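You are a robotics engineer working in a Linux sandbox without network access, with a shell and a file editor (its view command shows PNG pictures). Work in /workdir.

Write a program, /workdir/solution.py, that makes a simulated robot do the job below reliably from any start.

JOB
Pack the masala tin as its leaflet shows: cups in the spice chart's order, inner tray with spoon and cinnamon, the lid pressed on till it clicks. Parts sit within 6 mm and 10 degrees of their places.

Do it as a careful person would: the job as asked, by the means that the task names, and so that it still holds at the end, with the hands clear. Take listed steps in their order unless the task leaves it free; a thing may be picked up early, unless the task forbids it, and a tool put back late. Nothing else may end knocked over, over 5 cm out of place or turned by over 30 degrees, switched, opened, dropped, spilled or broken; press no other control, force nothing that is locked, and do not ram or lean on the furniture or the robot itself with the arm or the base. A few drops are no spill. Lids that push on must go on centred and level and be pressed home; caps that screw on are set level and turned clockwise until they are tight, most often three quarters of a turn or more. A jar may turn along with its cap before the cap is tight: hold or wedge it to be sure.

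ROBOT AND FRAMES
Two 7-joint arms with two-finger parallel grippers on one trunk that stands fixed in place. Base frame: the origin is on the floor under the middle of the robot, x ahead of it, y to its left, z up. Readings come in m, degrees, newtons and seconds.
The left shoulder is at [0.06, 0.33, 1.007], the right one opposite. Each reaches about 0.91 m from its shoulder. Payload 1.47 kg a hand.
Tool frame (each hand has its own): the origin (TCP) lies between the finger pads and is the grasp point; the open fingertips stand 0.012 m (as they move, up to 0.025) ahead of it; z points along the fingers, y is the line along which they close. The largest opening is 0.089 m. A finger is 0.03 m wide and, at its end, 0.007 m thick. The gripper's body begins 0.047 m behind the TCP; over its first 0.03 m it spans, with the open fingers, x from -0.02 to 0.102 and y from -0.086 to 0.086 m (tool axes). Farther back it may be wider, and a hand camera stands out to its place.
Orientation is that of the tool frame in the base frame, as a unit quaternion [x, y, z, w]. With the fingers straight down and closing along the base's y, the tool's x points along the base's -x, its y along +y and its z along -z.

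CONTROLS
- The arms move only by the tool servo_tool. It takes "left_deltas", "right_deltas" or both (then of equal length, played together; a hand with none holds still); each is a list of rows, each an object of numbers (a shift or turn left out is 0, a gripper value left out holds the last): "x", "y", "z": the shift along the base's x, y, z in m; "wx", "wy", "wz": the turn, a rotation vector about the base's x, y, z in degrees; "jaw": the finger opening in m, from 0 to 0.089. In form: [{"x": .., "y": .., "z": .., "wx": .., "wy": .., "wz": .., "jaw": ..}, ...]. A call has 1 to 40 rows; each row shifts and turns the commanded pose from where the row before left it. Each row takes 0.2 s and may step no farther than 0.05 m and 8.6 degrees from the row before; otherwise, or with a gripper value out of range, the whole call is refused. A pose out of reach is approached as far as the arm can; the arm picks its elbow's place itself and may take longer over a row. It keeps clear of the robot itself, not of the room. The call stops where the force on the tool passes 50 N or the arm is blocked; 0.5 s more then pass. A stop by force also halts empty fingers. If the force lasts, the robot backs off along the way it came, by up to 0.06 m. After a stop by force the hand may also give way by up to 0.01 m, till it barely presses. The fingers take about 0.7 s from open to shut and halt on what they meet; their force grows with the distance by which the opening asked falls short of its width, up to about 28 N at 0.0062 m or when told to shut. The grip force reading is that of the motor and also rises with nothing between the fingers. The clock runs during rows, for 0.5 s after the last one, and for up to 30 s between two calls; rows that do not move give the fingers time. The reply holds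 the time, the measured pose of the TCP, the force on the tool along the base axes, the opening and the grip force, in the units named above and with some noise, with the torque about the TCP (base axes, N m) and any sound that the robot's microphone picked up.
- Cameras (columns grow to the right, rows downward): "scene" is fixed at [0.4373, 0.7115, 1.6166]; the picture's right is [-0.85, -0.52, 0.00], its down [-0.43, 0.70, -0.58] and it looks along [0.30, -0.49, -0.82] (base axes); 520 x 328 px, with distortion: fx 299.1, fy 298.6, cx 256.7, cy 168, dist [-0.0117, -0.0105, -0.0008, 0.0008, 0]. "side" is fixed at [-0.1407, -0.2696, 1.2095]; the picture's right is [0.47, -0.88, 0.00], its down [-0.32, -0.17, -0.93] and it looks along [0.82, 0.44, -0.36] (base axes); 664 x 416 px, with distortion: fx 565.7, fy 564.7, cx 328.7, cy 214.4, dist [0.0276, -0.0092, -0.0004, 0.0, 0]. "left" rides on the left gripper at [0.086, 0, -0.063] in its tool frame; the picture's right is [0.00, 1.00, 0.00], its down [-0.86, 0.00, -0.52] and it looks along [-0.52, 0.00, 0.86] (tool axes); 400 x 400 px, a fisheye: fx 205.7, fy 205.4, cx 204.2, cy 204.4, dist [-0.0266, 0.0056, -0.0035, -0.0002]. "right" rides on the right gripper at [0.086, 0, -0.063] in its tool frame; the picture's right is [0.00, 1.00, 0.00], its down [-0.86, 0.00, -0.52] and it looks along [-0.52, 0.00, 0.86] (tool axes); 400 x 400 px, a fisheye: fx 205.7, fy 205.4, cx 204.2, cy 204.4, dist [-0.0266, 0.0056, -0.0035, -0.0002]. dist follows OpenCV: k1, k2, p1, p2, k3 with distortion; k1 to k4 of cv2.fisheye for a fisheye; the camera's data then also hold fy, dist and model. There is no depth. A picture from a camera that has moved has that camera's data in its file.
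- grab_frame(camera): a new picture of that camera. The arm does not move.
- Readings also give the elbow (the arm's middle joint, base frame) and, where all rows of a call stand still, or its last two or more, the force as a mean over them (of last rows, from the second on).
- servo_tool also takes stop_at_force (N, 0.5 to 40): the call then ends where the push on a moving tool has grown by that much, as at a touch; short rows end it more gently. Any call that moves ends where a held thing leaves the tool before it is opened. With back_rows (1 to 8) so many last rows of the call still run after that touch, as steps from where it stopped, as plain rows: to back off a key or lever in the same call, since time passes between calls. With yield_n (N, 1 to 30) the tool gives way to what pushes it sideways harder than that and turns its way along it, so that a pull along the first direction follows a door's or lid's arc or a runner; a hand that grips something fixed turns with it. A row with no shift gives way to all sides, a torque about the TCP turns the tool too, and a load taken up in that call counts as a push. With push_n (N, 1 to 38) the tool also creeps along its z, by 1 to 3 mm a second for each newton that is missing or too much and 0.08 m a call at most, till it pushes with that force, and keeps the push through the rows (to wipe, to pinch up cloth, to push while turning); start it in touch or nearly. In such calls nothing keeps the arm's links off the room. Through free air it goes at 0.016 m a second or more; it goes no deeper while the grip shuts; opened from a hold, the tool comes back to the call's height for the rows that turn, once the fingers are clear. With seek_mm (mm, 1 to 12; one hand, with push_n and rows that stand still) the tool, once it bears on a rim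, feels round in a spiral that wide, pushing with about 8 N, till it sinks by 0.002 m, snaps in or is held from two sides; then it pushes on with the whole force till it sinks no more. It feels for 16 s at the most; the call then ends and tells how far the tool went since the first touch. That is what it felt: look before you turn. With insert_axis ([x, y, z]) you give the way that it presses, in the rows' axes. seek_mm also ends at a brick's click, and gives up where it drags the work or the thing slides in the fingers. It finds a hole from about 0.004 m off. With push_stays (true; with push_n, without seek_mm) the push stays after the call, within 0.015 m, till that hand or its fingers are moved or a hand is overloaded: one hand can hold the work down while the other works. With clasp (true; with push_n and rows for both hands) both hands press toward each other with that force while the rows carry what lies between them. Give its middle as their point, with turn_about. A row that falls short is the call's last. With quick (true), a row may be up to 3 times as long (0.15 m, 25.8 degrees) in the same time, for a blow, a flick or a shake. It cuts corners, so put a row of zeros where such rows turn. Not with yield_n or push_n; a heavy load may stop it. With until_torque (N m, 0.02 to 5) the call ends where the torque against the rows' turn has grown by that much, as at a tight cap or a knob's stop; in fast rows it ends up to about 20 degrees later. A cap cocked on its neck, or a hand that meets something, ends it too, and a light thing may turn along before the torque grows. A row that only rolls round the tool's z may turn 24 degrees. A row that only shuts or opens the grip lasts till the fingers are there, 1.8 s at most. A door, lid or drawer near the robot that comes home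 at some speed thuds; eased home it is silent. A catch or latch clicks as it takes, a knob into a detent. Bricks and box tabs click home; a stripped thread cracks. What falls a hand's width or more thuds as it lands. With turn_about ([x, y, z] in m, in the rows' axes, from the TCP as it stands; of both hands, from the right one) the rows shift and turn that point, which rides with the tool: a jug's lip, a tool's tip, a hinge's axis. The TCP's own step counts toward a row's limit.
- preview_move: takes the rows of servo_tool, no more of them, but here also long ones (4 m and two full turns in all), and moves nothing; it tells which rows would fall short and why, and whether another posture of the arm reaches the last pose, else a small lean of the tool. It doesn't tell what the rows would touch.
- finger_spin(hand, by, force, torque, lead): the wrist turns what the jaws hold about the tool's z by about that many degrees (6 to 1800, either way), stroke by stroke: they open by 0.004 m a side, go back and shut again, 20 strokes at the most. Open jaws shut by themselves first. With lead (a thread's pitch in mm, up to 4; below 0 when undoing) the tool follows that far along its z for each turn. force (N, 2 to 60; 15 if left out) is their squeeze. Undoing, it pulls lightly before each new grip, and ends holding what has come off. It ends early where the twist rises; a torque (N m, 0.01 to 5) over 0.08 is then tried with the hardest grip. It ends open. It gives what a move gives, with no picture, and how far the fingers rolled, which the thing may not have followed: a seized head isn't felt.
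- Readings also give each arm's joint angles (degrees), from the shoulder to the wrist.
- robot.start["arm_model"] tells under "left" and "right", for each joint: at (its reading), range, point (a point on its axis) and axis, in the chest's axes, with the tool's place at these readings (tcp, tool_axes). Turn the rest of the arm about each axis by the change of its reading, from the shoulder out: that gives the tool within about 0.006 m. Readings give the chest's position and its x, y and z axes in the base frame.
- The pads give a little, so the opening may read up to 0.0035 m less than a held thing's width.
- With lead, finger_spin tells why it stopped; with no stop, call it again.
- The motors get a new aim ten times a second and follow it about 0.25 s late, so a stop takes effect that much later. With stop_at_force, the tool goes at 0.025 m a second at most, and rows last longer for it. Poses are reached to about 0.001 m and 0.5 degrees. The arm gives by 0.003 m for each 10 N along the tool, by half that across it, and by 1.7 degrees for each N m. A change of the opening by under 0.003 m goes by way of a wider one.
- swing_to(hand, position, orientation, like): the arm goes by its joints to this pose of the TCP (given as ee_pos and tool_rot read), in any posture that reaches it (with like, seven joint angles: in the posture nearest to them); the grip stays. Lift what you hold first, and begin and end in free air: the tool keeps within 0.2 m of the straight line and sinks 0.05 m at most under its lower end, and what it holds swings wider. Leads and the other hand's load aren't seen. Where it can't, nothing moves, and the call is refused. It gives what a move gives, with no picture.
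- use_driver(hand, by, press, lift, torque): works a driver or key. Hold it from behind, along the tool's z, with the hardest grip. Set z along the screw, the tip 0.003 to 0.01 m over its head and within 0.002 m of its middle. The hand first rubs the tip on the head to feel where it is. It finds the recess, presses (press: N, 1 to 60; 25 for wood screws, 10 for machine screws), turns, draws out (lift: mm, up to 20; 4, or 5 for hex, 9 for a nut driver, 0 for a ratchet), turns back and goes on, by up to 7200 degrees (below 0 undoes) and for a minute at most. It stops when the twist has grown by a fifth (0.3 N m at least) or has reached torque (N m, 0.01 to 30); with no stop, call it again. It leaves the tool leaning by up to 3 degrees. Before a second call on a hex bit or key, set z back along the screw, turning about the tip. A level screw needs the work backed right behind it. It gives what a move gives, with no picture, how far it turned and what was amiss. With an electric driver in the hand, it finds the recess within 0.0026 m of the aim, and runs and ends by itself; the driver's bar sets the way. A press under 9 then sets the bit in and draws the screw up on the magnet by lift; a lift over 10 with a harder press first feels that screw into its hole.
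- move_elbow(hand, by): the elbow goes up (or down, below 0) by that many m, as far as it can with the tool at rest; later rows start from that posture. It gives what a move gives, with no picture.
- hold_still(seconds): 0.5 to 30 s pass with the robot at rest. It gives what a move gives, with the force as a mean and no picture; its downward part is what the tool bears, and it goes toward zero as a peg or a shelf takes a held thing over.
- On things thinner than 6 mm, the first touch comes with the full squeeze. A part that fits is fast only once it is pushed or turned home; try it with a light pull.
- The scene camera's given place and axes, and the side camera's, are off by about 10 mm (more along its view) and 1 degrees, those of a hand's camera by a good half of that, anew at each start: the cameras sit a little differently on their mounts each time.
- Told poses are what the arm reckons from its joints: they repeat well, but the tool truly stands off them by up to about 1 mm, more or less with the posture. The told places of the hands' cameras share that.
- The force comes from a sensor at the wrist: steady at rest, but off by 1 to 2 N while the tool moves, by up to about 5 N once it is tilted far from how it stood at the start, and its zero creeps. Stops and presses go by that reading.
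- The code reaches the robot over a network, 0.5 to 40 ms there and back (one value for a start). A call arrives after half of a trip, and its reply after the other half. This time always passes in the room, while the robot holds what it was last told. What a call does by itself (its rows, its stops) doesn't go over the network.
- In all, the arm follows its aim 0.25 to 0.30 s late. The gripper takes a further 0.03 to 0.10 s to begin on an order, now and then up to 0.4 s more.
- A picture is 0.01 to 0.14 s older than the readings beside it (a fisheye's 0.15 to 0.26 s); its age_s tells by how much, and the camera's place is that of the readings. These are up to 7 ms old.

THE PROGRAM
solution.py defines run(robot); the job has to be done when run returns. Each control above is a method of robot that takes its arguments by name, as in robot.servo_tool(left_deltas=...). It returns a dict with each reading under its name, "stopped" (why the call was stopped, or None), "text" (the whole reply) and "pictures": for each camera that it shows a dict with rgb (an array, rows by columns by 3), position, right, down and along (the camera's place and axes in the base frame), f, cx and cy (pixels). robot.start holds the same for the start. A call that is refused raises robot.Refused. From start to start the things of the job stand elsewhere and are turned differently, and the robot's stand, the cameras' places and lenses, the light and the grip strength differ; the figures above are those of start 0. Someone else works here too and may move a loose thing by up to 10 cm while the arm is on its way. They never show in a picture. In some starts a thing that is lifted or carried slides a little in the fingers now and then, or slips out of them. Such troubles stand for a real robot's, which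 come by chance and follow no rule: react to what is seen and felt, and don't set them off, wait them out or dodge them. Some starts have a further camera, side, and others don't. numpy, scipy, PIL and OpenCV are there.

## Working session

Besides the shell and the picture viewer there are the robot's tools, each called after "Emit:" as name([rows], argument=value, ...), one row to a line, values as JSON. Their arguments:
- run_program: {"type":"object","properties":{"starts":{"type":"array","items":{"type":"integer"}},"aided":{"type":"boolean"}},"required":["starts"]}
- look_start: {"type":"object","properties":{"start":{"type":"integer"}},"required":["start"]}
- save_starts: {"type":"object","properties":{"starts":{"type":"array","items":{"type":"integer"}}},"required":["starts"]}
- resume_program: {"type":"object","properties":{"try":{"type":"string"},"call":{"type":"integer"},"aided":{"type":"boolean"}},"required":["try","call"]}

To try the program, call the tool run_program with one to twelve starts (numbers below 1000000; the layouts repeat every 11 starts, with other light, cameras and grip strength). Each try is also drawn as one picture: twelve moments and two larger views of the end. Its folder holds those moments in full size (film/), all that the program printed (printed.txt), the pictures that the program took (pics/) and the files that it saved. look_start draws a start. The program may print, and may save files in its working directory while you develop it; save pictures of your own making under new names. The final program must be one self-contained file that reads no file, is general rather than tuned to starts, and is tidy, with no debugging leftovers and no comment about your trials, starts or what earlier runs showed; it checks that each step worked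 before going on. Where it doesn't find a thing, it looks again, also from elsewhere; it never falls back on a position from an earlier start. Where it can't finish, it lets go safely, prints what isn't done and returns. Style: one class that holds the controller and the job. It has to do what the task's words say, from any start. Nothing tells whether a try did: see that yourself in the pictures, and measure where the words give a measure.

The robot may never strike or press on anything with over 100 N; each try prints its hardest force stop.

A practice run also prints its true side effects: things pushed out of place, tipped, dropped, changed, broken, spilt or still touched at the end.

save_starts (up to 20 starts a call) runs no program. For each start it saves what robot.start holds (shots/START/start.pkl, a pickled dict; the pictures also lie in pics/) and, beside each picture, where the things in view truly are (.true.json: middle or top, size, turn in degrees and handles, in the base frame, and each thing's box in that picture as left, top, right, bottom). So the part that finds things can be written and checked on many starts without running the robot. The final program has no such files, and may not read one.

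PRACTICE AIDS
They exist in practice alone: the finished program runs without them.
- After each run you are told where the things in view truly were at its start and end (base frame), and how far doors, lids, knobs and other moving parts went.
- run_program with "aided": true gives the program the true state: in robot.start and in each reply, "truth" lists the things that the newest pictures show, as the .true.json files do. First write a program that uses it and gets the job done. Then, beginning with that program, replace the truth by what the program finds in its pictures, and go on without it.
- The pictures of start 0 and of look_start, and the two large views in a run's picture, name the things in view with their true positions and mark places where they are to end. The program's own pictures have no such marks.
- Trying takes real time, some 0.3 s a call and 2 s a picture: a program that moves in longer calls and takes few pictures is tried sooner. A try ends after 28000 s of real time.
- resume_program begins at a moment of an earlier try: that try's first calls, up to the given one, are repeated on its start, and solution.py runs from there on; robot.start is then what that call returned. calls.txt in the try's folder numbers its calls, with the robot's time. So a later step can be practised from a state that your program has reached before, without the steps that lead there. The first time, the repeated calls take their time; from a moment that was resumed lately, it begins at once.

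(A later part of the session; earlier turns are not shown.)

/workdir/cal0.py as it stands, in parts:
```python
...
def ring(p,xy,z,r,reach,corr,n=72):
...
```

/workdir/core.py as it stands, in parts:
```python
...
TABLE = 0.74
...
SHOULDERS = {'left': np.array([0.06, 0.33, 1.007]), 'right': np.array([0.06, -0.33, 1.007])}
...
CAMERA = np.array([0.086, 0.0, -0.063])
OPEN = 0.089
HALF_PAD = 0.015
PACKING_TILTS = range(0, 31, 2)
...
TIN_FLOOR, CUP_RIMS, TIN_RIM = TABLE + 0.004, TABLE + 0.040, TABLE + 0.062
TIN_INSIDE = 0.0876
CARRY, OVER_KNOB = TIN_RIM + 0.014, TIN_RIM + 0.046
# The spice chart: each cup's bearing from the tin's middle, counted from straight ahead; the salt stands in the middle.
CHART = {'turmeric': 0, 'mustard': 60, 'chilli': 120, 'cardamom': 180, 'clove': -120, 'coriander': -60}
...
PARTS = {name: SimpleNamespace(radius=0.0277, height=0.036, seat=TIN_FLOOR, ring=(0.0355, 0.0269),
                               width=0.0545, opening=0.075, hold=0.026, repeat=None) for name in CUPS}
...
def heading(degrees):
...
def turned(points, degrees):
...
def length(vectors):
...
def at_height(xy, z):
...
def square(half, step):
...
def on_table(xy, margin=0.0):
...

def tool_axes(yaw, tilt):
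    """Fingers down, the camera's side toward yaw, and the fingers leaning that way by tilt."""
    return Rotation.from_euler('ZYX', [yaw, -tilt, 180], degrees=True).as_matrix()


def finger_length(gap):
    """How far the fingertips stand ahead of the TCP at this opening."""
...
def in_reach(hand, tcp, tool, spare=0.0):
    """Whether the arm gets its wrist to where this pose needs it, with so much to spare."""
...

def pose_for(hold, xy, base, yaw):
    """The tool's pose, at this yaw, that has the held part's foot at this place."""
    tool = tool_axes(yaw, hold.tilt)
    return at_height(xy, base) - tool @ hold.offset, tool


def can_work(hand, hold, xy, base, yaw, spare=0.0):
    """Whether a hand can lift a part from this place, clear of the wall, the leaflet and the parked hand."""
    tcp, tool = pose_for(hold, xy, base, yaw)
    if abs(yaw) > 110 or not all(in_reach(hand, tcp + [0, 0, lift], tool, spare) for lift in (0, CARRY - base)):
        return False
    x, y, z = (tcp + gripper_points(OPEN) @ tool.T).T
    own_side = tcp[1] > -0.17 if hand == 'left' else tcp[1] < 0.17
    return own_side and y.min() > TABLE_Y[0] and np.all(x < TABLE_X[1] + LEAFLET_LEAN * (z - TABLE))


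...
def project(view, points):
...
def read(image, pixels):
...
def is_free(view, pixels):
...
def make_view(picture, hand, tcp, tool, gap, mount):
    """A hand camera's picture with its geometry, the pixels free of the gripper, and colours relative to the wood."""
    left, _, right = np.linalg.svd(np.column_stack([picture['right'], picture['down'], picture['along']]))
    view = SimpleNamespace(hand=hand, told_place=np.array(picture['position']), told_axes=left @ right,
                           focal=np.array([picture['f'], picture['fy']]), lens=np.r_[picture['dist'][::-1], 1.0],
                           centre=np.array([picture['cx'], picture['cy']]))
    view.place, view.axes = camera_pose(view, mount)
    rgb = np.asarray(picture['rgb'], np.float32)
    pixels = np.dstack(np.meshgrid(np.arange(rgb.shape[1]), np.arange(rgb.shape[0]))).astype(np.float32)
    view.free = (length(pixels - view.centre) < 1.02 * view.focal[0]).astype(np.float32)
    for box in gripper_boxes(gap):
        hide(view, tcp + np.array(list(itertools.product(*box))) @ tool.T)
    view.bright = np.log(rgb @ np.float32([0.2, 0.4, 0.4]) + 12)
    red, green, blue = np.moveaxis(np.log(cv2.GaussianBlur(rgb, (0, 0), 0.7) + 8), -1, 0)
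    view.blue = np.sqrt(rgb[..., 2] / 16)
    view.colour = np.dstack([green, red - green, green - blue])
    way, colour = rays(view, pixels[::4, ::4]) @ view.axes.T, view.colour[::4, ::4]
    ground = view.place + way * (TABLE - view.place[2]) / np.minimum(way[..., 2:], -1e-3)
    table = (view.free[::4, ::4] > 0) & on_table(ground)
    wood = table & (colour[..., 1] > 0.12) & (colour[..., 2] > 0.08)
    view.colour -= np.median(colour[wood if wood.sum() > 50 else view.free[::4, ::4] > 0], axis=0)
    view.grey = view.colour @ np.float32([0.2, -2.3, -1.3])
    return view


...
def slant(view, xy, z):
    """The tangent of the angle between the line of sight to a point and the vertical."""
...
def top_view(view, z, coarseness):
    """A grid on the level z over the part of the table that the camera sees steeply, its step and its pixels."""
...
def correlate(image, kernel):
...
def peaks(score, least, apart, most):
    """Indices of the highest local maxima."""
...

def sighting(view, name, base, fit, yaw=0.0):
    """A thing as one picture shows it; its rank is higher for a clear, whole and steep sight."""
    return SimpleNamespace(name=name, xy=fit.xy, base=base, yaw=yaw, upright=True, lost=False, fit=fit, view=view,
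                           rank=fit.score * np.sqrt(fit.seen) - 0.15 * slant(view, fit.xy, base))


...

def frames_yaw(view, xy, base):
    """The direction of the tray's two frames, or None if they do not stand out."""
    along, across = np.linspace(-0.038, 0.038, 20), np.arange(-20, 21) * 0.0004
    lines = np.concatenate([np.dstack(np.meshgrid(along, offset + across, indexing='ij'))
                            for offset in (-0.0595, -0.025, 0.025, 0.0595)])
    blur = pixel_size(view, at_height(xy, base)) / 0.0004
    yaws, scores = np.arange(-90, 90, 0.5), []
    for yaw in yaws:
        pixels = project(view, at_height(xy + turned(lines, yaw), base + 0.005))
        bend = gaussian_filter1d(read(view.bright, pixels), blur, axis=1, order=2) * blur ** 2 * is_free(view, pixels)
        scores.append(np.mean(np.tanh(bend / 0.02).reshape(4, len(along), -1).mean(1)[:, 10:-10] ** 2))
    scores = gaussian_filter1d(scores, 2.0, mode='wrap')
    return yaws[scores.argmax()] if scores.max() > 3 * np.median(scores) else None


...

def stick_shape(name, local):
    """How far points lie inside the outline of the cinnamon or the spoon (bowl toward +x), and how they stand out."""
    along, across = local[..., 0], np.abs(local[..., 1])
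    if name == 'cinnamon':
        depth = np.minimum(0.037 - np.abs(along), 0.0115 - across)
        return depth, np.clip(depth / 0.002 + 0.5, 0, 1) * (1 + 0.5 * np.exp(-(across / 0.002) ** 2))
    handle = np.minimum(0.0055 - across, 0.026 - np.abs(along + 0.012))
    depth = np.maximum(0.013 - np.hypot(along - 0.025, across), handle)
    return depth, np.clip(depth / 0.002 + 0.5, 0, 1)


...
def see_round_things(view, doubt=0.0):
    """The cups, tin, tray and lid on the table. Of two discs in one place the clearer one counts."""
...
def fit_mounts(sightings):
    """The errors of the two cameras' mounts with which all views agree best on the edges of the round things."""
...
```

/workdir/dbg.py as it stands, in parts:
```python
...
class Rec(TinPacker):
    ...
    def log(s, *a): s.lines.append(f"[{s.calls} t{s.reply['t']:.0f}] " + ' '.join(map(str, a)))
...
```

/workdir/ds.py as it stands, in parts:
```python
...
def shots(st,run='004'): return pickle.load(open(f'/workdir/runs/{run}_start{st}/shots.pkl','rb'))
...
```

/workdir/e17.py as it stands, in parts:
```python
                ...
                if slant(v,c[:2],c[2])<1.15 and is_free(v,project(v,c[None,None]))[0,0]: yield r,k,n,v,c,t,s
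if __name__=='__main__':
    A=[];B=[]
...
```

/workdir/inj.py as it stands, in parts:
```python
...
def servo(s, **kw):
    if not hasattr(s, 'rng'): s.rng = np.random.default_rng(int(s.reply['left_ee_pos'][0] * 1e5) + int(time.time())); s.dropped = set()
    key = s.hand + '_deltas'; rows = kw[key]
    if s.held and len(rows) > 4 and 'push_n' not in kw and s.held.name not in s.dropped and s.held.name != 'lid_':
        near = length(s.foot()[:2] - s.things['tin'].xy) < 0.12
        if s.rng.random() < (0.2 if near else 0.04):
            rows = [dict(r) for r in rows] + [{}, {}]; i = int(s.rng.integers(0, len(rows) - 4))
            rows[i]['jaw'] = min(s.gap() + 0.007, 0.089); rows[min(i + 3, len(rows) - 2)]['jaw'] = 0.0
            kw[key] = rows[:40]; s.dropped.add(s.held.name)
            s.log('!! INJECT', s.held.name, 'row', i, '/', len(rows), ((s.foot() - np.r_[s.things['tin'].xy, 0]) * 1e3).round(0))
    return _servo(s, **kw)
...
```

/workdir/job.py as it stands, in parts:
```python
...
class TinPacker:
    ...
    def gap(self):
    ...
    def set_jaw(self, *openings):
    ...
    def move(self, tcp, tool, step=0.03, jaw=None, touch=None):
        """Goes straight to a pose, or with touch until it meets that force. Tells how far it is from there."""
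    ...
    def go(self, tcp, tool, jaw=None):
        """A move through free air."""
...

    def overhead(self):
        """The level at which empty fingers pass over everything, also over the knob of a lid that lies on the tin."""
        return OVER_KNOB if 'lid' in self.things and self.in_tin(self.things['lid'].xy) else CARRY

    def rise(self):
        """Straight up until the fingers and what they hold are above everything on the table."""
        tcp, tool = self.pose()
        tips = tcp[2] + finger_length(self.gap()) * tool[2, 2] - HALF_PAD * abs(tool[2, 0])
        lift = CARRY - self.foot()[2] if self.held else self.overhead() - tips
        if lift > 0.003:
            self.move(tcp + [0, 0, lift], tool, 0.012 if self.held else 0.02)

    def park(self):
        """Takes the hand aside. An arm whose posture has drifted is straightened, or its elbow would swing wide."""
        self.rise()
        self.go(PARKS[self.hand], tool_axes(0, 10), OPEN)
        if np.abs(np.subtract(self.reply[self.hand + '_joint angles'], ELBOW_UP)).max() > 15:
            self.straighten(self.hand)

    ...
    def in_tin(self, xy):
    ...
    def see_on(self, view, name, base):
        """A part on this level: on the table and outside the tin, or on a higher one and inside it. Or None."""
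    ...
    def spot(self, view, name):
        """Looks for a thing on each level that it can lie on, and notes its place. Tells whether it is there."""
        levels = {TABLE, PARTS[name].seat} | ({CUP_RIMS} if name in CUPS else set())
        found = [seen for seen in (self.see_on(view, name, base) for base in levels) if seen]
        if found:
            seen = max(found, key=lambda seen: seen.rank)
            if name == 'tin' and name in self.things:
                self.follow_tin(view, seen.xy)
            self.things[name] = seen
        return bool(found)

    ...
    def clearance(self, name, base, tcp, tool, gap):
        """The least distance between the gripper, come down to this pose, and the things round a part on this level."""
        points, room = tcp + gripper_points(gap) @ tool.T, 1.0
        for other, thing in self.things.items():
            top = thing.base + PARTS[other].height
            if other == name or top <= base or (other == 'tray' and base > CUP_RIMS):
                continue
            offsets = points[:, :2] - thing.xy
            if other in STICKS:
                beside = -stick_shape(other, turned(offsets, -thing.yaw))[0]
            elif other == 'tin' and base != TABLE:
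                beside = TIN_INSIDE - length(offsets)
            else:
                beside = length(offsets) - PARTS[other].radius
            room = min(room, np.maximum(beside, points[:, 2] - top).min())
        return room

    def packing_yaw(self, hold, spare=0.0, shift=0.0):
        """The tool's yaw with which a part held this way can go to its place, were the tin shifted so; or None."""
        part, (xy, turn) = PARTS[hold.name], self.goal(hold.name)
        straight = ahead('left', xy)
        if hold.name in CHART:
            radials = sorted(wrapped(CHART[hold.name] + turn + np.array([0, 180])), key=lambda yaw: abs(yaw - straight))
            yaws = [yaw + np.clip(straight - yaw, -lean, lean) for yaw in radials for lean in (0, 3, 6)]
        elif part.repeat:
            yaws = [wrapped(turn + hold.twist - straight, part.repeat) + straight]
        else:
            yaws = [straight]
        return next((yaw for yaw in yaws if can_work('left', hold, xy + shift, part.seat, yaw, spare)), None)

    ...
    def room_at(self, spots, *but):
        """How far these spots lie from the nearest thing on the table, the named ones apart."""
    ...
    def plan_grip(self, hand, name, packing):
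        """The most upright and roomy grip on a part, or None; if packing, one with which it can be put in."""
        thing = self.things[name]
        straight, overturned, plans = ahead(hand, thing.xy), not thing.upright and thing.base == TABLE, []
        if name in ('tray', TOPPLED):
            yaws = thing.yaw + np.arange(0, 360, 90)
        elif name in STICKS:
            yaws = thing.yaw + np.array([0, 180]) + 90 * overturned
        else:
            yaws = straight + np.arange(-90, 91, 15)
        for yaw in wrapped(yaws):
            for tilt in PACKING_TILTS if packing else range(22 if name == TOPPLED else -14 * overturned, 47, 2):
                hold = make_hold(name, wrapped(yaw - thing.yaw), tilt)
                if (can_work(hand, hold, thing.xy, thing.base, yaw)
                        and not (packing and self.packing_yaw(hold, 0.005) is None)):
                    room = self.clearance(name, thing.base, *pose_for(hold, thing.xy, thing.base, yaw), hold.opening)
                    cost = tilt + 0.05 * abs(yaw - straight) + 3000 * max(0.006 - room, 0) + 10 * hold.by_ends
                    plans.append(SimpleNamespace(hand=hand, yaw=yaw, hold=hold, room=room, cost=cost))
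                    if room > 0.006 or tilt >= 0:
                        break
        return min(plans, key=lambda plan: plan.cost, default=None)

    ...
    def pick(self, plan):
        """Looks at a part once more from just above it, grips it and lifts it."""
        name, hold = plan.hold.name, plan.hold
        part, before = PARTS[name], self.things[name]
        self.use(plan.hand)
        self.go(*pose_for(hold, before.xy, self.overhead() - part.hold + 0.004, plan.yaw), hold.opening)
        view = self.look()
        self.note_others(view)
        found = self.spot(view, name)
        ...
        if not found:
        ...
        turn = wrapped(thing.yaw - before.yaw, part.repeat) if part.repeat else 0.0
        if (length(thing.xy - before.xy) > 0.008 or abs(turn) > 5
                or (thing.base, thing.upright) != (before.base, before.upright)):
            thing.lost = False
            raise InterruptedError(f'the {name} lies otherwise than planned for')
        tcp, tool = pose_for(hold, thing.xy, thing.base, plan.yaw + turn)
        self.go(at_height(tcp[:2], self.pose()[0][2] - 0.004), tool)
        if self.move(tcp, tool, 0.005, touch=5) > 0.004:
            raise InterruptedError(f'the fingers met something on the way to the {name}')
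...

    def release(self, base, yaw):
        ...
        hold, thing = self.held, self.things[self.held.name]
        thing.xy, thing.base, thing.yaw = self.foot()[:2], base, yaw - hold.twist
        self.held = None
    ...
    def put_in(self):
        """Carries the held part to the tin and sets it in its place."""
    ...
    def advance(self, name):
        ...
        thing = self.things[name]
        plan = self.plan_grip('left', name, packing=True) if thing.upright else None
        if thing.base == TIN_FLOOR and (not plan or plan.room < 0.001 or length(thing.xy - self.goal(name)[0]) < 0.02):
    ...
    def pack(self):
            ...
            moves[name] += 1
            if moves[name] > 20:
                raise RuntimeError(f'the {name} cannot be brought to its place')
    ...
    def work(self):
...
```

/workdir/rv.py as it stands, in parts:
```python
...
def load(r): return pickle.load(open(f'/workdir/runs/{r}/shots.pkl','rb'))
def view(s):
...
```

View /workdir/v/a.png

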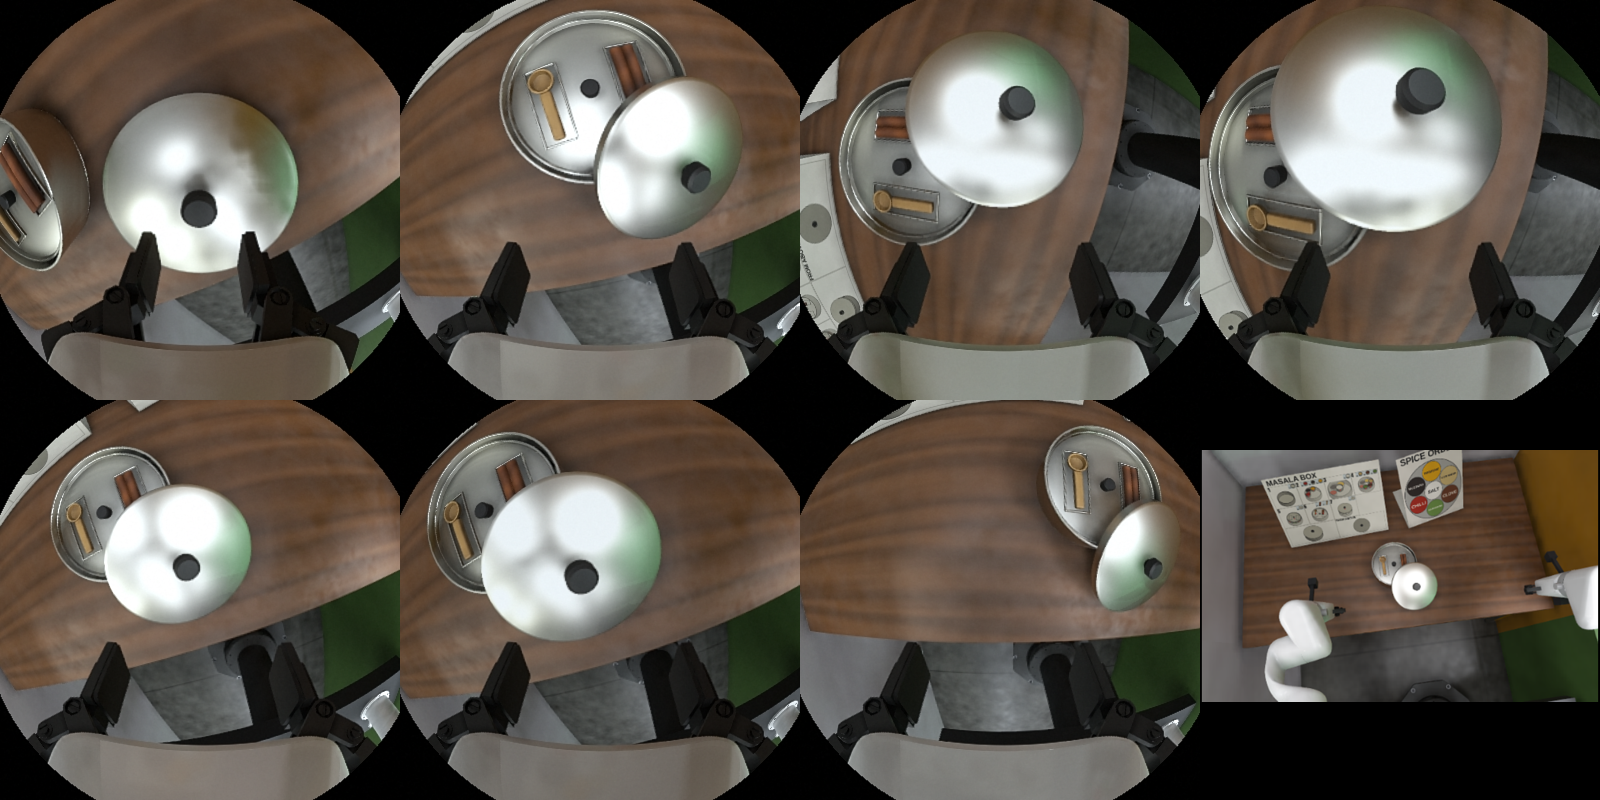

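```bash
cd /workdir && python - <<'E'
s=open('core.py').read()
s=s.replace('''def tool_axes(yaw, tilt):''','''def leaning(turns):
    """The axes of what is turned from level by so much about x and y."""
    return Rotation.from_rotvec(at_height(turns, 0.0), degrees=True).as_matrix()


def tool_axes(yaw, tilt):''')
s=s.replace('''def frames_yaw(view, xy, base):
    """The direction of the tray's two frames, or None if they do not stand out."""''','''def frames_yaw(view, xy, base, lean=LEVEL):
    """The direction of the tray's two frames, or None if they do not stand out."""''')
s=s.replace("pixels = project(view, at_height(xy + turned(lines, yaw), base + 0.005))","pixels = project(view, at_height(xy, base) + at_height(turned(lines, yaw), 0.005) @ lean.T)")
s=s.replace("OPEN = 0.089\n","LEVEL = np.eye(3)\nOPEN = 0.089\n")
s=s.replace("upright=True, lost=False, fit=fit, view=view,\n                           rank=","lean=LEVEL, upright=True, lost=False, fit=fit,\n                           view=view, rank=")
s=s.replace('''def stick_shape(name, local):''','''def knob_sights(view, name):
    """The lines of sight to dark spots of the size of a disc's knob, scaled to a fall of one metre."""
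    grid, step, pixels = top_view(view, TIN_RIM, 1.0)
    width = PARTS[name].width
    apart = length(square(1.2 * width, step)) / width
    knob, around = (mask / mask.sum() for mask in (apart < 0.4, np.abs(apart - 1.0) < 0.2))
    contrast = correlate(read(view.bright, pixels), around - knob) * (correlate(is_free(view, pixels), knob) > 0.99)
    return [(at_height(grid[index], TIN_RIM) - view.place) / (view.place[2] - TIN_RIM)
            for index in peaks(contrast * on_table(grid), 0.4, width / step, 3)]


def edge_steps(view, name, poses, width):
    """How much brighter it is just inside a disc's edge than outside. A pose is its knob's top (mm) and its lean."""
    (height, radius), normals = PARTS[name].ring, heading(np.arange(0, 360, 6))
    rings = at_height(np.r_[(radius - width) * normals, (radius + width) * normals], height - PARTS[name].height)
    pixels = project(view, poses[:, None, :3] / 1000 + rings @ leaning(poses[:, 3:]).transpose(0, 2, 1))
    inner, outer = np.split(np.where(is_free(view, pixels), read(view.bright, pixels), np.nan), 2, axis=1)
    return np.tanh((inner - outer) / 0.25)


def see_leaning(view, name):
    """The tray or the lid lying askew, as it does on the tin's rim: a dark knob with an edge round it. Or None."""
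    def unlikeness(poses, width):
        return -np.nan_to_num(edge_steps(view, name, np.atleast_2d(poses), width)).mean(1).squeeze()

    leans, found = square(45, 3).reshape(-1, 2), []
    for sight in knob_sights(view, name):
        knobs = view.place + np.outer(view.place[2] - TABLE - np.arange(0.018, 0.11, 0.004), sight)
        poses = np.array([np.r_[1000 * knob, lean] for knob in knobs for lean in leans[length(leans) <= 45]])
        pose = poses[unlikeness(poses, 0.004).argmin()]
        for width in (0.004, 0.002, 0.001):
            pose = minimize(unlikeness, pose, args=width, method='Nelder-Mead',
                            options={'initial_simplex': pose + 2 * np.eye(6, 5, -1), 'xatol': 0.1, 'fatol': 1e-3}).x
        steps, lean = edge_steps(view, name, pose[None], 0.001), leaning(pose[3:])
        foot = pose[:3] / 1000 - PARTS[name].height * lean[:, 2]
        fit = SimpleNamespace(xy=foot[:2], score=np.nanmean(steps), seen=np.isfinite(steps).mean(),
                              off=length(np.cross(pose[:3] / 1000 - view.place, sight)) / length(sight), pose=pose)
        found.append(sighting(view, name, foot[2], fit))
        found[-1].lean = lean
    return found


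def stick_shape(name, local):''')
open('core.py','w').write(s)
E
cat > ln.py <<'E'
import json,glob,sys,time,numpy as np
from PIL import Image
exec(open('core.py').read())
np.set_printoptions(precision=3,suppress=True,linewidth=200)
def shot(f,gap=0.089):
    j=json.load(open(f.replace('.png','.json'))); j['rgb']=np.array(Image.open(f).convert('RGB'))
    ax=np.column_stack([j['right'],j['down'],j['along']])
    C=np.array([[0,1,0],[-0.857,0,-0.515],[-0.515,0,0.857]]).T
    tool=ax@np.linalg.inv(C); tcp=np.array(j['position'])-tool@CAMERA
    return j,'left' if 'left' in f else 'right',tcp,tool,gap
if __name__=='__main__':
    L=[f for f in sorted(glob.glob('runs/039_start23404/pics/*.png')) if not f.split('/')[-1].startswith('000')]
    S=[shot(f) for f in L[:9]]; M={h:np.zeros(6) for h in SHOULDERS}
    for d in (0.05,0.01): M=fit_mounts([x for s in S for x in see_round_things(make_view(*s,M[s[1]]),d)])
    for f in L[-19:]:
        s=shot(f); v=make_view(*s,M[s[1]]); t=time.time()
        for x in see_leaning(v,'lid'):
            print(f[-13:],'score %.2f seen %.2f off %.1f slant %.2f'%(x.fit.score,x.fit.seen,x.fit.off*1e3,slant(v,x.xy,x.base)),'centre',at_height(x.xy,x.base)+0.019*x.lean[:,2],x.fit.pose[3:].round(1),'%.1fs'%(time.time()-t))
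E
python ln.py 2>&1 | tail -45
```

```text
/301_left.png score 0.40 seen 1.00 off 3.8 slant 0.13 centre [0.65  0.074 0.783] [ 17.3 -14.8] 1.2s
/301_left.png score 0.45 seen 0.92 off 3.6 slant 0.62 centre [0.74  0.142 0.784] [ 1.3 -7.3] 1.2s
/304_left.png score 0.76 seen 1.00 off 11.0 slant 0.16 centre [0.643 0.071 0.794] [ 11.5 -23.4] 1.3s
/304_left.png score 0.33 seen 1.00 off 0.9 slant 0.46 centre [0.76  0.112 0.778] [37.4  4. ] 1.3s
/304_left.png score 0.67 seen 1.00 off 14.0 slant 0.52 centre [0.75  0.144 0.797] [1.5 0.2] 1.3s
/306_left.png score 0.73 seen 1.00 off 11.6 slant 0.21 centre [0.642 0.071 0.793] [ 12.1 -23.6] 1.2s
/306_left.png score 0.09 seen 0.98 off 1.0 slant 0.46 centre [0.577 0.031 0.832] [  0.  -44.7] 1.2s
/306_left.png score 0.31 seen 0.93 off 2.4 slant 0.50 centre [0.737 0.088 0.824] [19.6 10.5] 1.2s
/308_left.png score 0.39 seen 1.00 off 2.0 slant 0.73 centre [0.651 0.066 0.773] [ 20.6 -25.9] 1.2s
/308_left.png score 0.22 seen 0.98 off 3.0 slant 0.52 centre [0.648 0.17  0.814] [-45.7  15.1] 1.2s
/308_left.png score 0.38 seen 1.00 off 2.1 slant 0.60 centre [0.725 0.139 0.815] [12.8  0. ] 1.2s
/311_left.png score 0.31 seen 1.00 off 2.5 slant 0.88 centre [0.651 0.068 0.773] [ 23.2 -22.1] 1.1s
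/311_left.png score 0.19 seen 0.95 off 5.0 slant 0.60 centre [0.648 0.166 0.794] [-37.   22.6] 1.1s
/311_left.png score 0.13 seen 1.00 off 2.1 slant 0.54 centre [0.575 0.244 0.833] [ 37.  -26.9] 1.1s
314_right.png score 0.78 seen 0.62 off 3.3 slant 0.62 centre [0.651 0.071 0.78 ] [ 16. -11.] 1.2s
314_right.png score 0.13 seen 1.00 off 4.2 slant 0.54 centre [0.739 0.026 0.786] [-36.   32.8] 1.2s
314_right.png score 0.19 seen 0.92 off 2.5 slant 0.65 centre [ 0.548 -0.059  0.831] [-36.   10.8] 1.2s
316_right.png score 0.21 seen 0.92 off 1.9 slant 0.73 centre [ 0.548 -0.061  0.802] [-38.3   6. ] 1.3s
316_right.png score 0.10 seen 1.00 off 2.9 slant 0.53 centre [ 0.707 -0.012  0.819] [-33.5  21.2] 1.3s
316_right.png score 0.15 seen 0.97 off 3.3 slant 0.11 centre [ 0.659 -0.043  0.817] [-10.2   7.4] 1.3s
319_right.png score 0.79 seen 1.00 off 9.2 slant 0.66 centre [0.646 0.072 0.793] [ 13.8 -20. ] 1.1s
319_right.png score 0.10 seen 1.00 off 0.6 slant 0.47 centre [0.739 0.023 0.784] [-10.7   3.1] 1.1s
319_right.png score 0.10 seen 1.00 off 4.2 slant 0.57 centre [ 0.539 -0.076  0.807] [-36.7 -26.6] 1.1s
321_right.png score 0.61 seen 0.73 off 3.6 slant 0.80 centre [0.646 0.078 0.777] [ 14.3 -13.1] 1.1s
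321_right.png score 0.11 seen 1.00 off 2.0 slant 0.63 centre [ 0.561 -0.086  0.809] [-36.4 -21.7] 1.1s
321_right.png score 0.13 seen 1.00 off 2.6 slant 0.50 centre [ 0.709 -0.01   0.835] [-10.3  41.2] 1.1s
/324_left.png score 0.19 seen 0.60 off 2.9 slant 0.88 centre [0.644 0.242 0.832] [13.4  0.8] 1.3s
/324_left.png score 0.18 seen 0.88 off 1.3 slant 0.75 centre [0.533 0.347 0.835] [10.7 17.9] 1.3s
/324_left.png score 0.14 seen 0.80 off 1.3 slant 1.54 centre [0.923 0.136 0.753] [  8.4 -17.6] 1.3s
/326_left.png score 0.17 seen 0.85 off 1.1 slant 0.81 centre [0.539 0.346 0.802] [ 2.9 24. ] 0.5s
/331_left.png score 0.14 seen 0.92 off 2.1 slant 1.12 centre [0.649 0.26  0.826] [ 2.3 11.1] 1.3s
/331_left.png score 0.05 seen 0.82 off 4.3 slant 0.65 centre [0.512 0.401 0.758] [-22.1 -34.5] 1.3s
/331_left.png score 0.20 seen 0.82 off 2.7 slant 0.90 centre [0.566 0.34  0.833] [ 12.4 -39.5] 1.3s
/333_left.png score 0.24 seen 0.78 off 5.5 slant 1.04 centre [0.559 0.348 0.817] [ 10.3 -40.5] 0.5s
336_right.png score 0.20 seen 0.92 off 5.0 slant 0.71 centre [ 0.522 -0.231  0.804] [-35.8  25.5] 1.2s
336_right.png score 0.09 seen 1.00 off 2.0 slant 0.86 centre [ 0.621 -0.062  0.769] [-29.1  12.1] 1.2s
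336_right.png score 0.12 seen 0.88 off 3.4 slant 0.75 centre [ 0.655 -0.127  0.826] [-30.2  10.1] 1.2s
338_right.png score 0.20 seen 0.92 off 0.3 slant 0.50 centre [ 0.579 -0.233  0.822] [ -7.2 -41.1] 0.9s
338_right.png score 0.16 seen 1.00 off 2.1 slant 0.68 centre [ 0.525 -0.316  0.765] [ 20.7 -43.4] 0.9s
342_right.png score 0.10 seen 1.00 off 1.5 slant 0.57 centre [ 0.554 -0.235  0.826] [-27.7 -33.9] 1.1s
342_right.png score 0.11 seen 1.00 off 2.1 slant 0.90 centre [ 0.656 -0.091  0.816] [12.8 26.6] 1.1s
342_right.png score 0.18 seen 1.00 off 3.8 slant 0.98 centre [ 0.695 -0.081  0.835] [-14.5  31.3] 1.1s
344_right.png score 0.08 seen 1.00 off 1.1 slant 0.68 centre [ 0.533 -0.235  0.779] [-26.2 -21.4] 1.2s
344_right.png score 0.09 seen 1.00 off 2.9 slant 0.88 centre [ 0.66  -0.124  0.817] [-28.2   7.1] 1.2s
344_right.png score 0.18 seen 0.92 off 4.4 slant 0.62 centre [ 0.552 -0.33   0.794] [  0.2 -43. ] 1.2s
```

```bash
cd /workdir && cat > ln2.py <<'E'
exec(open('ln.py').read().split("if __name__")[0])
L=[f for f in sorted(glob.glob('runs/039_start23404/pics/*.png')) if not f.split('/')[-1].startswith('000')]
S=[shot(f) for f in L[:9]]; M={h:np.zeros(6) for h in SHOULDERS}
for d in (0.05,0.01): M=fit_mounts([x for s in S for x in see_round_things(make_view(*s,M[s[1]]),d)])
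W=[]
for f in L[-19:-16]:
    s=shot(f); v=make_view(*s,M[s[1]]); im=cv2.resize(s[0]['rgb'],None,fx=1.3,fy=1.3,interpolation=cv2.INTER_CUBIC)
    def dots(P,c,r=1):
        for p in project(v,np.atleast_2d(P)): cv2.circle(im,tuple(((p+.5)*1.3).astype(int).tolist()),r,c,-1)
    for si in knob_sights(v,'lid'): dots(v.place+si*0.2,(255,0,0),3)
    R=leaning(np.array([14,-20.])); foot=np.array([.646,.071,.795])-.019*R[:,2]
    dots(foot+at_height(.0941*heading(np.arange(0,360,10)),.013)@R.T,(0,255,0)); dots(foot+at_height(.0145*heading(np.arange(0,360,30)),.038)@R.T,(0,255,255))
    W.append(im)
Image.fromarray(np.hstack(W)).save('v/a.png')
E
python ln2.py
```

```text
(no output)
```

View /workdir/v/a.png

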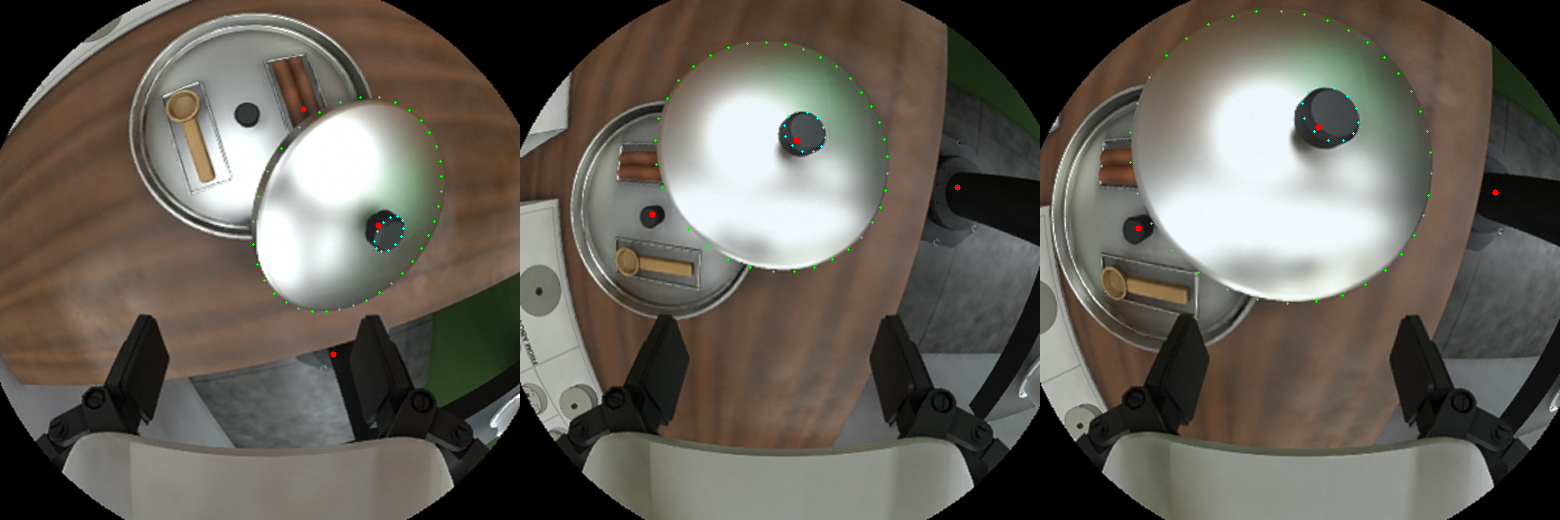

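```bash
cd /workdir && python - <<'E'
s=open('core.py').read()
a=s.index("def edge_steps("); b=s.index("def stick_shape(")
s=s[:a]+'''def edge_steps(view, name, poses, width):
    """The contrast across a disc's edge and across its knob's, point by point, for poses of foot (mm) and lean."""
    part, normals = PARTS[name], at_height(heading(np.arange(0, 360, 6)), 0.0)
    outward = np.r_[normals, -normals[::4]]
    edges = np.r_[normals * part.ring[1] + [0, 0, part.ring[0]], normals[::4] * part.width / 2 + [0, 0, part.height]]
    points = np.r_[edges - width * outward, edges + width * outward] @ leaning(poses[:, 3:]).transpose(0, 2, 1)
    pixels = project(view, poses[:, None, :3] / 1000 + points)
    steel, other = np.split(np.where(is_free(view, pixels), read(view.bright + GW * view.grey, pixels), np.nan), 2, axis=1)
    return np.tanh((steel - other) / TS)


def see_leaning(view, name):
    """The tray or the lid lying askew, as it does on the tin's rim: a dark knob with an edge round it. Or None."""
    def unlikeness(poses, width):
        return -np.nan_to_num(edge_steps(view, name, np.atleast_2d(poses), width)).mean(1).squeeze()

    leans, found = square(44, 4).reshape(-1, 2), []
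    leans = leans[length(leans) < 46]
    for sight, level in itertools.product(knob_sights(view, name), TABLE + np.array([0.03, 0.06, 0.09])):
        knobs = view.place + np.outer(view.place[2] - level - np.arange(-0.015, 0.015, 0.003), sight)
        feet = knobs[:, None] - 0.7 * PARTS[name].height * leaning(leans)[:, :, 2]
        poses = np.c_[1000 * feet.reshape(-1, 3), np.tile(leans, (len(knobs), 1))]
        pose = poses[unlikeness(poses, 0.005).argmin()]
        for width in (0.004, 0.0015):
            pose = minimize(unlikeness, pose, args=width, method='Nelder-Mead',
                            options={'initial_simplex': pose + 3 * np.eye(6, 5, -1), 'xatol': 0.1, 'fatol': 1e-3}).x
        steps = edge_steps(view, name, pose[None], 0.0015)
        fit = SimpleNamespace(xy=pose[:2] / 1000, score=np.nanmean(steps), seen=np.isfinite(steps).mean(), pose=pose)
        found.append(sighting(view, name, pose[2] / 1000, fit))
        found[-1].lean = leaning(pose[3:])
    return found


GW, TS = 1.0, 0.3


'''+s[b:]
open('core.py','w').write(s)
s=open('ln.py').read()
s=s.replace("for x in see_leaning(v,'lid'):","for x in sorted(see_leaning(v,'lid'),key=lambda x:-x.fit.score)[:1]:").replace("off %.1f ","").replace("x.fit.off*1e3,","")
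open('ln.py','w').write(s)
E
python ln.py 2>&1 | tail -20
```

```text
/297_left.png score 0.68 seen 1.00 slant 0.40 centre [0.644 0.068 0.791] [ 12.6 -21.7] 1.7s
/299_left.png score 0.80 seen 1.00 slant 0.12 centre [0.645 0.07  0.792] [ 11.5 -20.8] 1.9s
/301_left.png score 0.73 seen 1.00 slant 0.16 centre [0.646 0.072 0.793] [ 10.9 -20. ] 1.7s
/304_left.png score 0.84 seen 1.00 slant 0.15 centre [0.647 0.071 0.791] [ 12.2 -17.7] 1.6s
/306_left.png score 0.86 seen 1.00 slant 0.20 centre [0.647 0.071 0.791] [ 12.6 -18.1] 1.4s
/308_left.png score 0.57 seen 1.00 slant 0.63 centre [0.731 0.144 0.83 ] [8.6 2.3] 1.4s
/311_left.png score 0.42 seen 0.93 slant 0.95 centre [0.642 0.057 0.777] [ 12.  -18.9] 1.4s
314_right.png score 0.92 seen 0.67 slant 0.65 centre [0.646 0.071 0.792] [ 12.9 -19.2] 1.4s
316_right.png score 0.26 seen 0.67 slant 0.91 centre [ 0.518 -0.047  0.785] [-14.  42.] 1.4s
319_right.png score 0.93 seen 1.00 slant 0.66 centre [0.646 0.072 0.79 ] [ 15.6 -18.6] 1.4s
321_right.png score 0.87 seen 0.76 slant 0.83 centre [0.646 0.074 0.788] [ 14.9 -17.2] 1.4s
/324_left.png score 0.34 seen 0.63 slant 1.65 centre [0.893 0.155 0.784] [-36.8  -3.3] 1.4s
/326_left.png score 0.31 seen 0.75 slant 0.82 centre [0.55  0.343 0.815] [ 0.9 18.5] 0.5s
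/331_left.png score 0.27 seen 0.77 slant 1.19 centre [0.65  0.257 0.832] [-14.5   6.1] 1.4s
/333_left.png score 0.24 seen 0.59 slant 1.28 centre [0.538 0.32  0.808] [-38.6  13.3] 0.5s
336_right.png score 0.28 seen 0.88 slant 0.69 centre [ 0.543 -0.223  0.831] [-7.3 21.7] 1.5s
338_right.png score 0.33 seen 0.88 slant 0.75 centre [ 0.552 -0.3    0.811] [34.6  0.9] 1.1s
342_right.png score 0.22 seen 0.75 slant 0.96 centre [ 0.669 -0.098  0.828] [ 40.8 -24.9] 1.3s
344_right.png score 0.28 seen 0.93 slant 0.67 centre [ 0.561 -0.328  0.821] [ 32.2 -32.9] 1.3s
```

```bash
cd /workdir && python - <<'E'
def rep(s,a,b):
    assert s.count(a)==1,(a,s.count(a)); return s.replace(a,b)
s=open('core.py').read()
s=rep(s,"CARRY, OVER_KNOB = TIN_RIM + 0.014, TIN_RIM + 0.046\n","CARRY, OVER_ALL = TIN_RIM + 0.014, TIN_RIM + 0.065\n")
s=rep(s,'''def pose_for(hold, xy, base, yaw):
    """The tool's pose, at this yaw, that has the held part's foot at this place."""
    tool = tool_axes(yaw, hold.tilt)''','''def pose_for(hold, xy, base, yaw, lean=LEVEL):
    """The tool's pose, at this yaw, that has the held part's foot at this place."""
    tool = lean @ tool_axes(yaw, hold.tilt)''')
s=rep(s,'''def can_work(hand, hold, xy, base, yaw, spare=0.0):''','''def can_work(hand, hold, xy, base, yaw, lean=LEVEL, spare=0.0):''')
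s=rep(s,'''    tcp, tool = pose_for(hold, xy, base, yaw)
    if abs(yaw) > 110 or not all(in_reach(hand, tcp + [0, 0, lift], tool, spare) for lift in (0, CARRY - base)):''','''    tcp, tool = pose_for(hold, xy, base, yaw, lean)
    lifts = [0.0, LEVEL[2] * (CARRY - base)] + ([] if lean is LEVEL else [lean[:, 2] * (OVER_ALL - base)])
    if abs(yaw) > 110 or not all(in_reach(hand, tcp + lift, tool, spare) for lift in lifts):''')
s=rep(s,'''        steps = edge_steps(view, name, pose[None], 0.0015)
        fit = SimpleNamespace(xy=pose[:2] / 1000, score=np.nanmean(steps), seen=np.isfinite(steps).mean(), pose=pose)
        found.append(sighting(view, name, pose[2] / 1000, fit))
        found[-1].lean = leaning(pose[3:])
    return found
''','''        steps, base, lean = edge_steps(view, name, pose[None], 0.0015)[0], pose[2] / 1000, leaning(pose[3:])
        fit = SimpleNamespace(xy=pose[:2] / 1000, score=np.nanmean(steps), seen=np.isfinite(steps).mean(), pose=pose, knob=np.nan_to_num(steps[60:]).mean())
        if RAW or (fit.score > 0.6 and fit.seen > 0.7 and fit.knob > 0.3 and slant(view, fit.xy, base) < 0.8):
            yaw = frames_yaw(view, fit.xy, base, lean) if name == 'tray' and fit.score > 0.5 else 0.0
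            found.append(sighting(view, name, base, fit, yaw, lean))
    return [seen for seen in found if RAW or seen.yaw is not None]
''')
s=rep(s,"GW, TS = 1.0, 0.3","GW, TS, RAW = 1.0, 0.3, False")
s=rep(s,"def sighting(view, name, base, fit, yaw=0.0):","def sighting(view, name, base, fit, yaw=0.0, lean=LEVEL):")
s=rep(s,"lean=LEVEL, upright=True","lean=lean, upright=True")
open('core.py','w').write(s)

s=open('job.py').read()
a=s.index("    def overhead(self):"); b=s.index("    def park(self):")
s=s[:a]+'''    def overhead(self):
        """The level at which empty fingers pass over everything, also over a lid on the tin or a leaning disc."""
        high = any(thing.lean is not LEVEL or (name == 'lid' and self.in_tin(thing.xy))
                   for name, thing in self.things.items())
        return OVER_ALL if high else CARRY

    def rise(self):
        """Straight up until the fingers and what they hold are above everything on the table."""
        tcp, tool = self.pose()
        if self.held:
            axis = tool @ tool_axes(0, self.held.tilt)[2]
            lift = CARRY - self.foot()[2] + PARTS[self.held.name].radius * length(axis[:2])
        else:
            lift = self.overhead() - tcp[2] - finger_length(self.gap()) * tool[2, 2] + HALF_PAD * abs(tool[2, 0])
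        if lift > 0.003:
            self.move(tcp + [0, 0, lift], tool, 0.012 if self.held else 0.02)

'''+s[b:]
s=rep(s,'''        found = [seen for seen in (self.see_on(view, name, base) for base in levels) if seen]
''','''        found = [seen for seen in (self.see_on(view, name, base) for base in levels) if seen]
        if not found and name in ('tray', 'lid'):
            found = see_leaning(view, name)
''')
s=rep(s,"can_work('left', hold, xy + shift, part.seat, yaw, spare)), None)","can_work('left', hold, xy + shift, part.seat, yaw, spare=spare)), None)")
s=rep(s,'''                if (can_work(hand, hold, thing.xy, thing.base, yaw)
                        and not (packing and self.packing_yaw(hold, 0.005) is None)):
                    room = self.clearance(name, thing.base, *pose_for(hold, thing.xy, thing.base, yaw), hold.opening)
''','''                grip = hold, thing.xy, thing.base, yaw, thing.lean
                if can_work(hand, *grip) and not (packing and self.packing_yaw(hold, 0.005) is None):
                    room = self.clearance(name, thing.base, *pose_for(*grip), hold.opening)
''')
s=rep(s,"elif other == 'tin' and base != TABLE:","elif other == 'tin' and self.in_tin(tcp[:2]) and base != TABLE:")
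s=rep(s,'''        self.go(*pose_for(hold, before.xy, self.overhead() - part.hold + 0.004, plan.yaw), hold.opening)
''','''        tcp, tool = pose_for(hold, before.xy, before.base, plan.yaw, before.lean)
        hover = self.overhead() - before.base - part.hold
        self.go(tcp + (hover + 0.004) * before.lean[:, 2], tool, hold.opening)
''')
s=rep(s,'''        if (length(thing.xy - before.xy) > 0.008 or abs(turn) > 5
                or (thing.base, thing.upright) != (before.base, before.upright)):''','''        shift = at_height(thing.xy - before.xy, thing.base - before.base)
        if length(shift) > 0.008 or abs(turn) > 5 or thing.upright != before.upright:''')
s=rep(s,'''        tcp, tool = pose_for(hold, thing.xy, thing.base, plan.yaw + turn)
        self.go(at_height(tcp[:2], self.pose()[0][2] - 0.004), tool)
''','''        tcp, tool = pose_for(hold, thing.xy, thing.base, plan.yaw + turn, thing.lean)
        self.go(tcp + hover * thing.lean[:, 2], tool)
''')
s=rep(s,"thing.xy, thing.base, thing.yaw = self.foot()[:2], base, yaw - hold.twist","thing.xy, thing.base, thing.yaw, thing.lean = self.foot()[:2], base, yaw - hold.twist, LEVEL")
s=rep(s,"packing=True) if thing.upright else None","packing=True) if thing.upright and thing.lean is LEVEL else None")
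open('job.py','w').write(s)
s=open('ln.py').read()
s=s.replace("np.set_printoptions","RAW=True\nnp.set_printoptions").replace("'score %.2f seen","'knob %.2f'%x.fit.knob,'score %.2f seen")
open('ln.py','w').write(s)
E
grep -n "can_work(" core.py job.py | cut -c1-150
cat > xp_lean.py <<'E'


# ---- practice: rest the tray and the lid on the tin's rim, then let the program take it from there
def XP(p):
    rng = np.random.default_rng(int(abs(p.reply['left_ee_pos'][0] * 1e4 + p.reply['right_ee_pos'][2] * 1e7)))
    left = {'tray': 4, 'lid': 4}; put_in = p.put_in; spot = p.spot
    def logged(view, n):
        ok = spot(view, n)
        if n in left:
            t, s = p.T.get(n), p.things.get(n)
            p.shots[-1]['spot'] = n
            if t and (t['tilt'] > 1 or not ok or s.lean is not LEVEL):
                c = ok and at_height(s.xy, s.base) + s.lean[:, 2] * PARTS[n].height / 2
                p.log('  spot', n, '#%d' % (len(p.shots) - 1), 'true tilt', t['tilt'], *(('L' if s.lean is not LEVEL else 'flat', 'err', (c - t['centre']) * 1e3, 'tilt %.0f score %.2f' % (np.degrees(np.arccos(s.lean[2, 2])), s.fit.score)) if ok else ('NOT SEEN',)))
        return ok
    def misplace():
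        n = p.held.name
        if not left.get(n): return put_in()
        left[n] -= 1
        hold, tin = p.held, p.things['tin'].xy
        for _ in range(200):
            d = rng.uniform(0.008, 0.085) if rng.random() < 0.35 else rng.uniform(0.085, 0.165)
            a = rng.uniform(80, 200) if n == 'tray' else rng.uniform(160, 280)
            xy = tin + d * heading(a); yaw = p.packing_yaw(hold)
            if on_table(xy, 0.07) and can_work('left', hold, xy, CARRY, yaw) and p.room_at(xy[None], n, 'tin')[0] > 0.09: break
        p.go(*pose_for(hold, xy, CARRY, yaw)); p.move(*pose_for(hold, xy, TIN_RIM + 0.002, yaw), 0.004)
        p.log('LAY', n, 'd %.0f a %.0f' % (d * 1e3, a))
        p.things[n].xy, p.things[n].lost, p.held = xy, True, None
        p.set_jaw(0.06, 0.06)
        raise InterruptedError('laid on the rim')
    p.put_in, p.spot = misplace, logged
    p.work()
E
cat core.py job.py dbg.py xp_lean.py | sed 's/if moves\[name\] > 20/if moves[name] > 30/' > solution.py; python -c "import ast;ast.parse(open('solution.py').read())"; python ln.py | head -8
```

```text
core.py:192:def can_work(hand, hold, xy, base, yaw, lean=LEVEL, spare=0.0):
job.py:326:        return next((yaw for yaw in yaws if can_work('left', hold, xy + shift, part.seat, yaw, spare=spare)), None)
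job.py:352:                if can_work(hand, *grip) and not (packing and self.packing_yaw(hold, 0.005) is None):
job.py:415:            if (room[index] > part.radius + 0.008 and can_work(self.hand, hold, xy, TABLE, yaw)
/297_left.png knob 0.39 score 0.68 seen 1.00 slant 0.40 centre [0.644 0.068 0.791] [ 12.6 -21.7] 1.4s
/299_left.png knob 0.63 score 0.80 seen 1.00 slant 0.12 centre [0.645 0.07  0.792] [ 11.5 -20.8] 1.4s
/301_left.png knob 0.69 score 0.73 seen 1.00 slant 0.16 centre [0.646 0.072 0.793] [ 10.9 -20. ] 1.5s
/304_left.png knob 0.94 score 0.84 seen 1.00 slant 0.15 centre [0.647 0.071 0.791] [ 12.2 -17.7] 1.5s
/306_left.png knob 0.83 score 0.86 seen 1.00 slant 0.20 centre [0.647 0.071 0.791] [ 12.6 -18.1] 1.3s
/308_left.png knob 0.60 score 0.57 seen 1.00 slant 0.63 centre [0.731 0.144 0.83 ] [8.6 2.3] 1.1s
/311_left.png knob -0.02 score 0.42 seen 0.93 slant 0.95 centre [0.642 0.057 0.777] [ 12.  -18.9] 1.2s
314_right.png knob 0.77 score 0.92 seen 0.67 slant 0.65 centre [0.646 0.071 0.792] [ 12.9 -19.2] 1.3s
```

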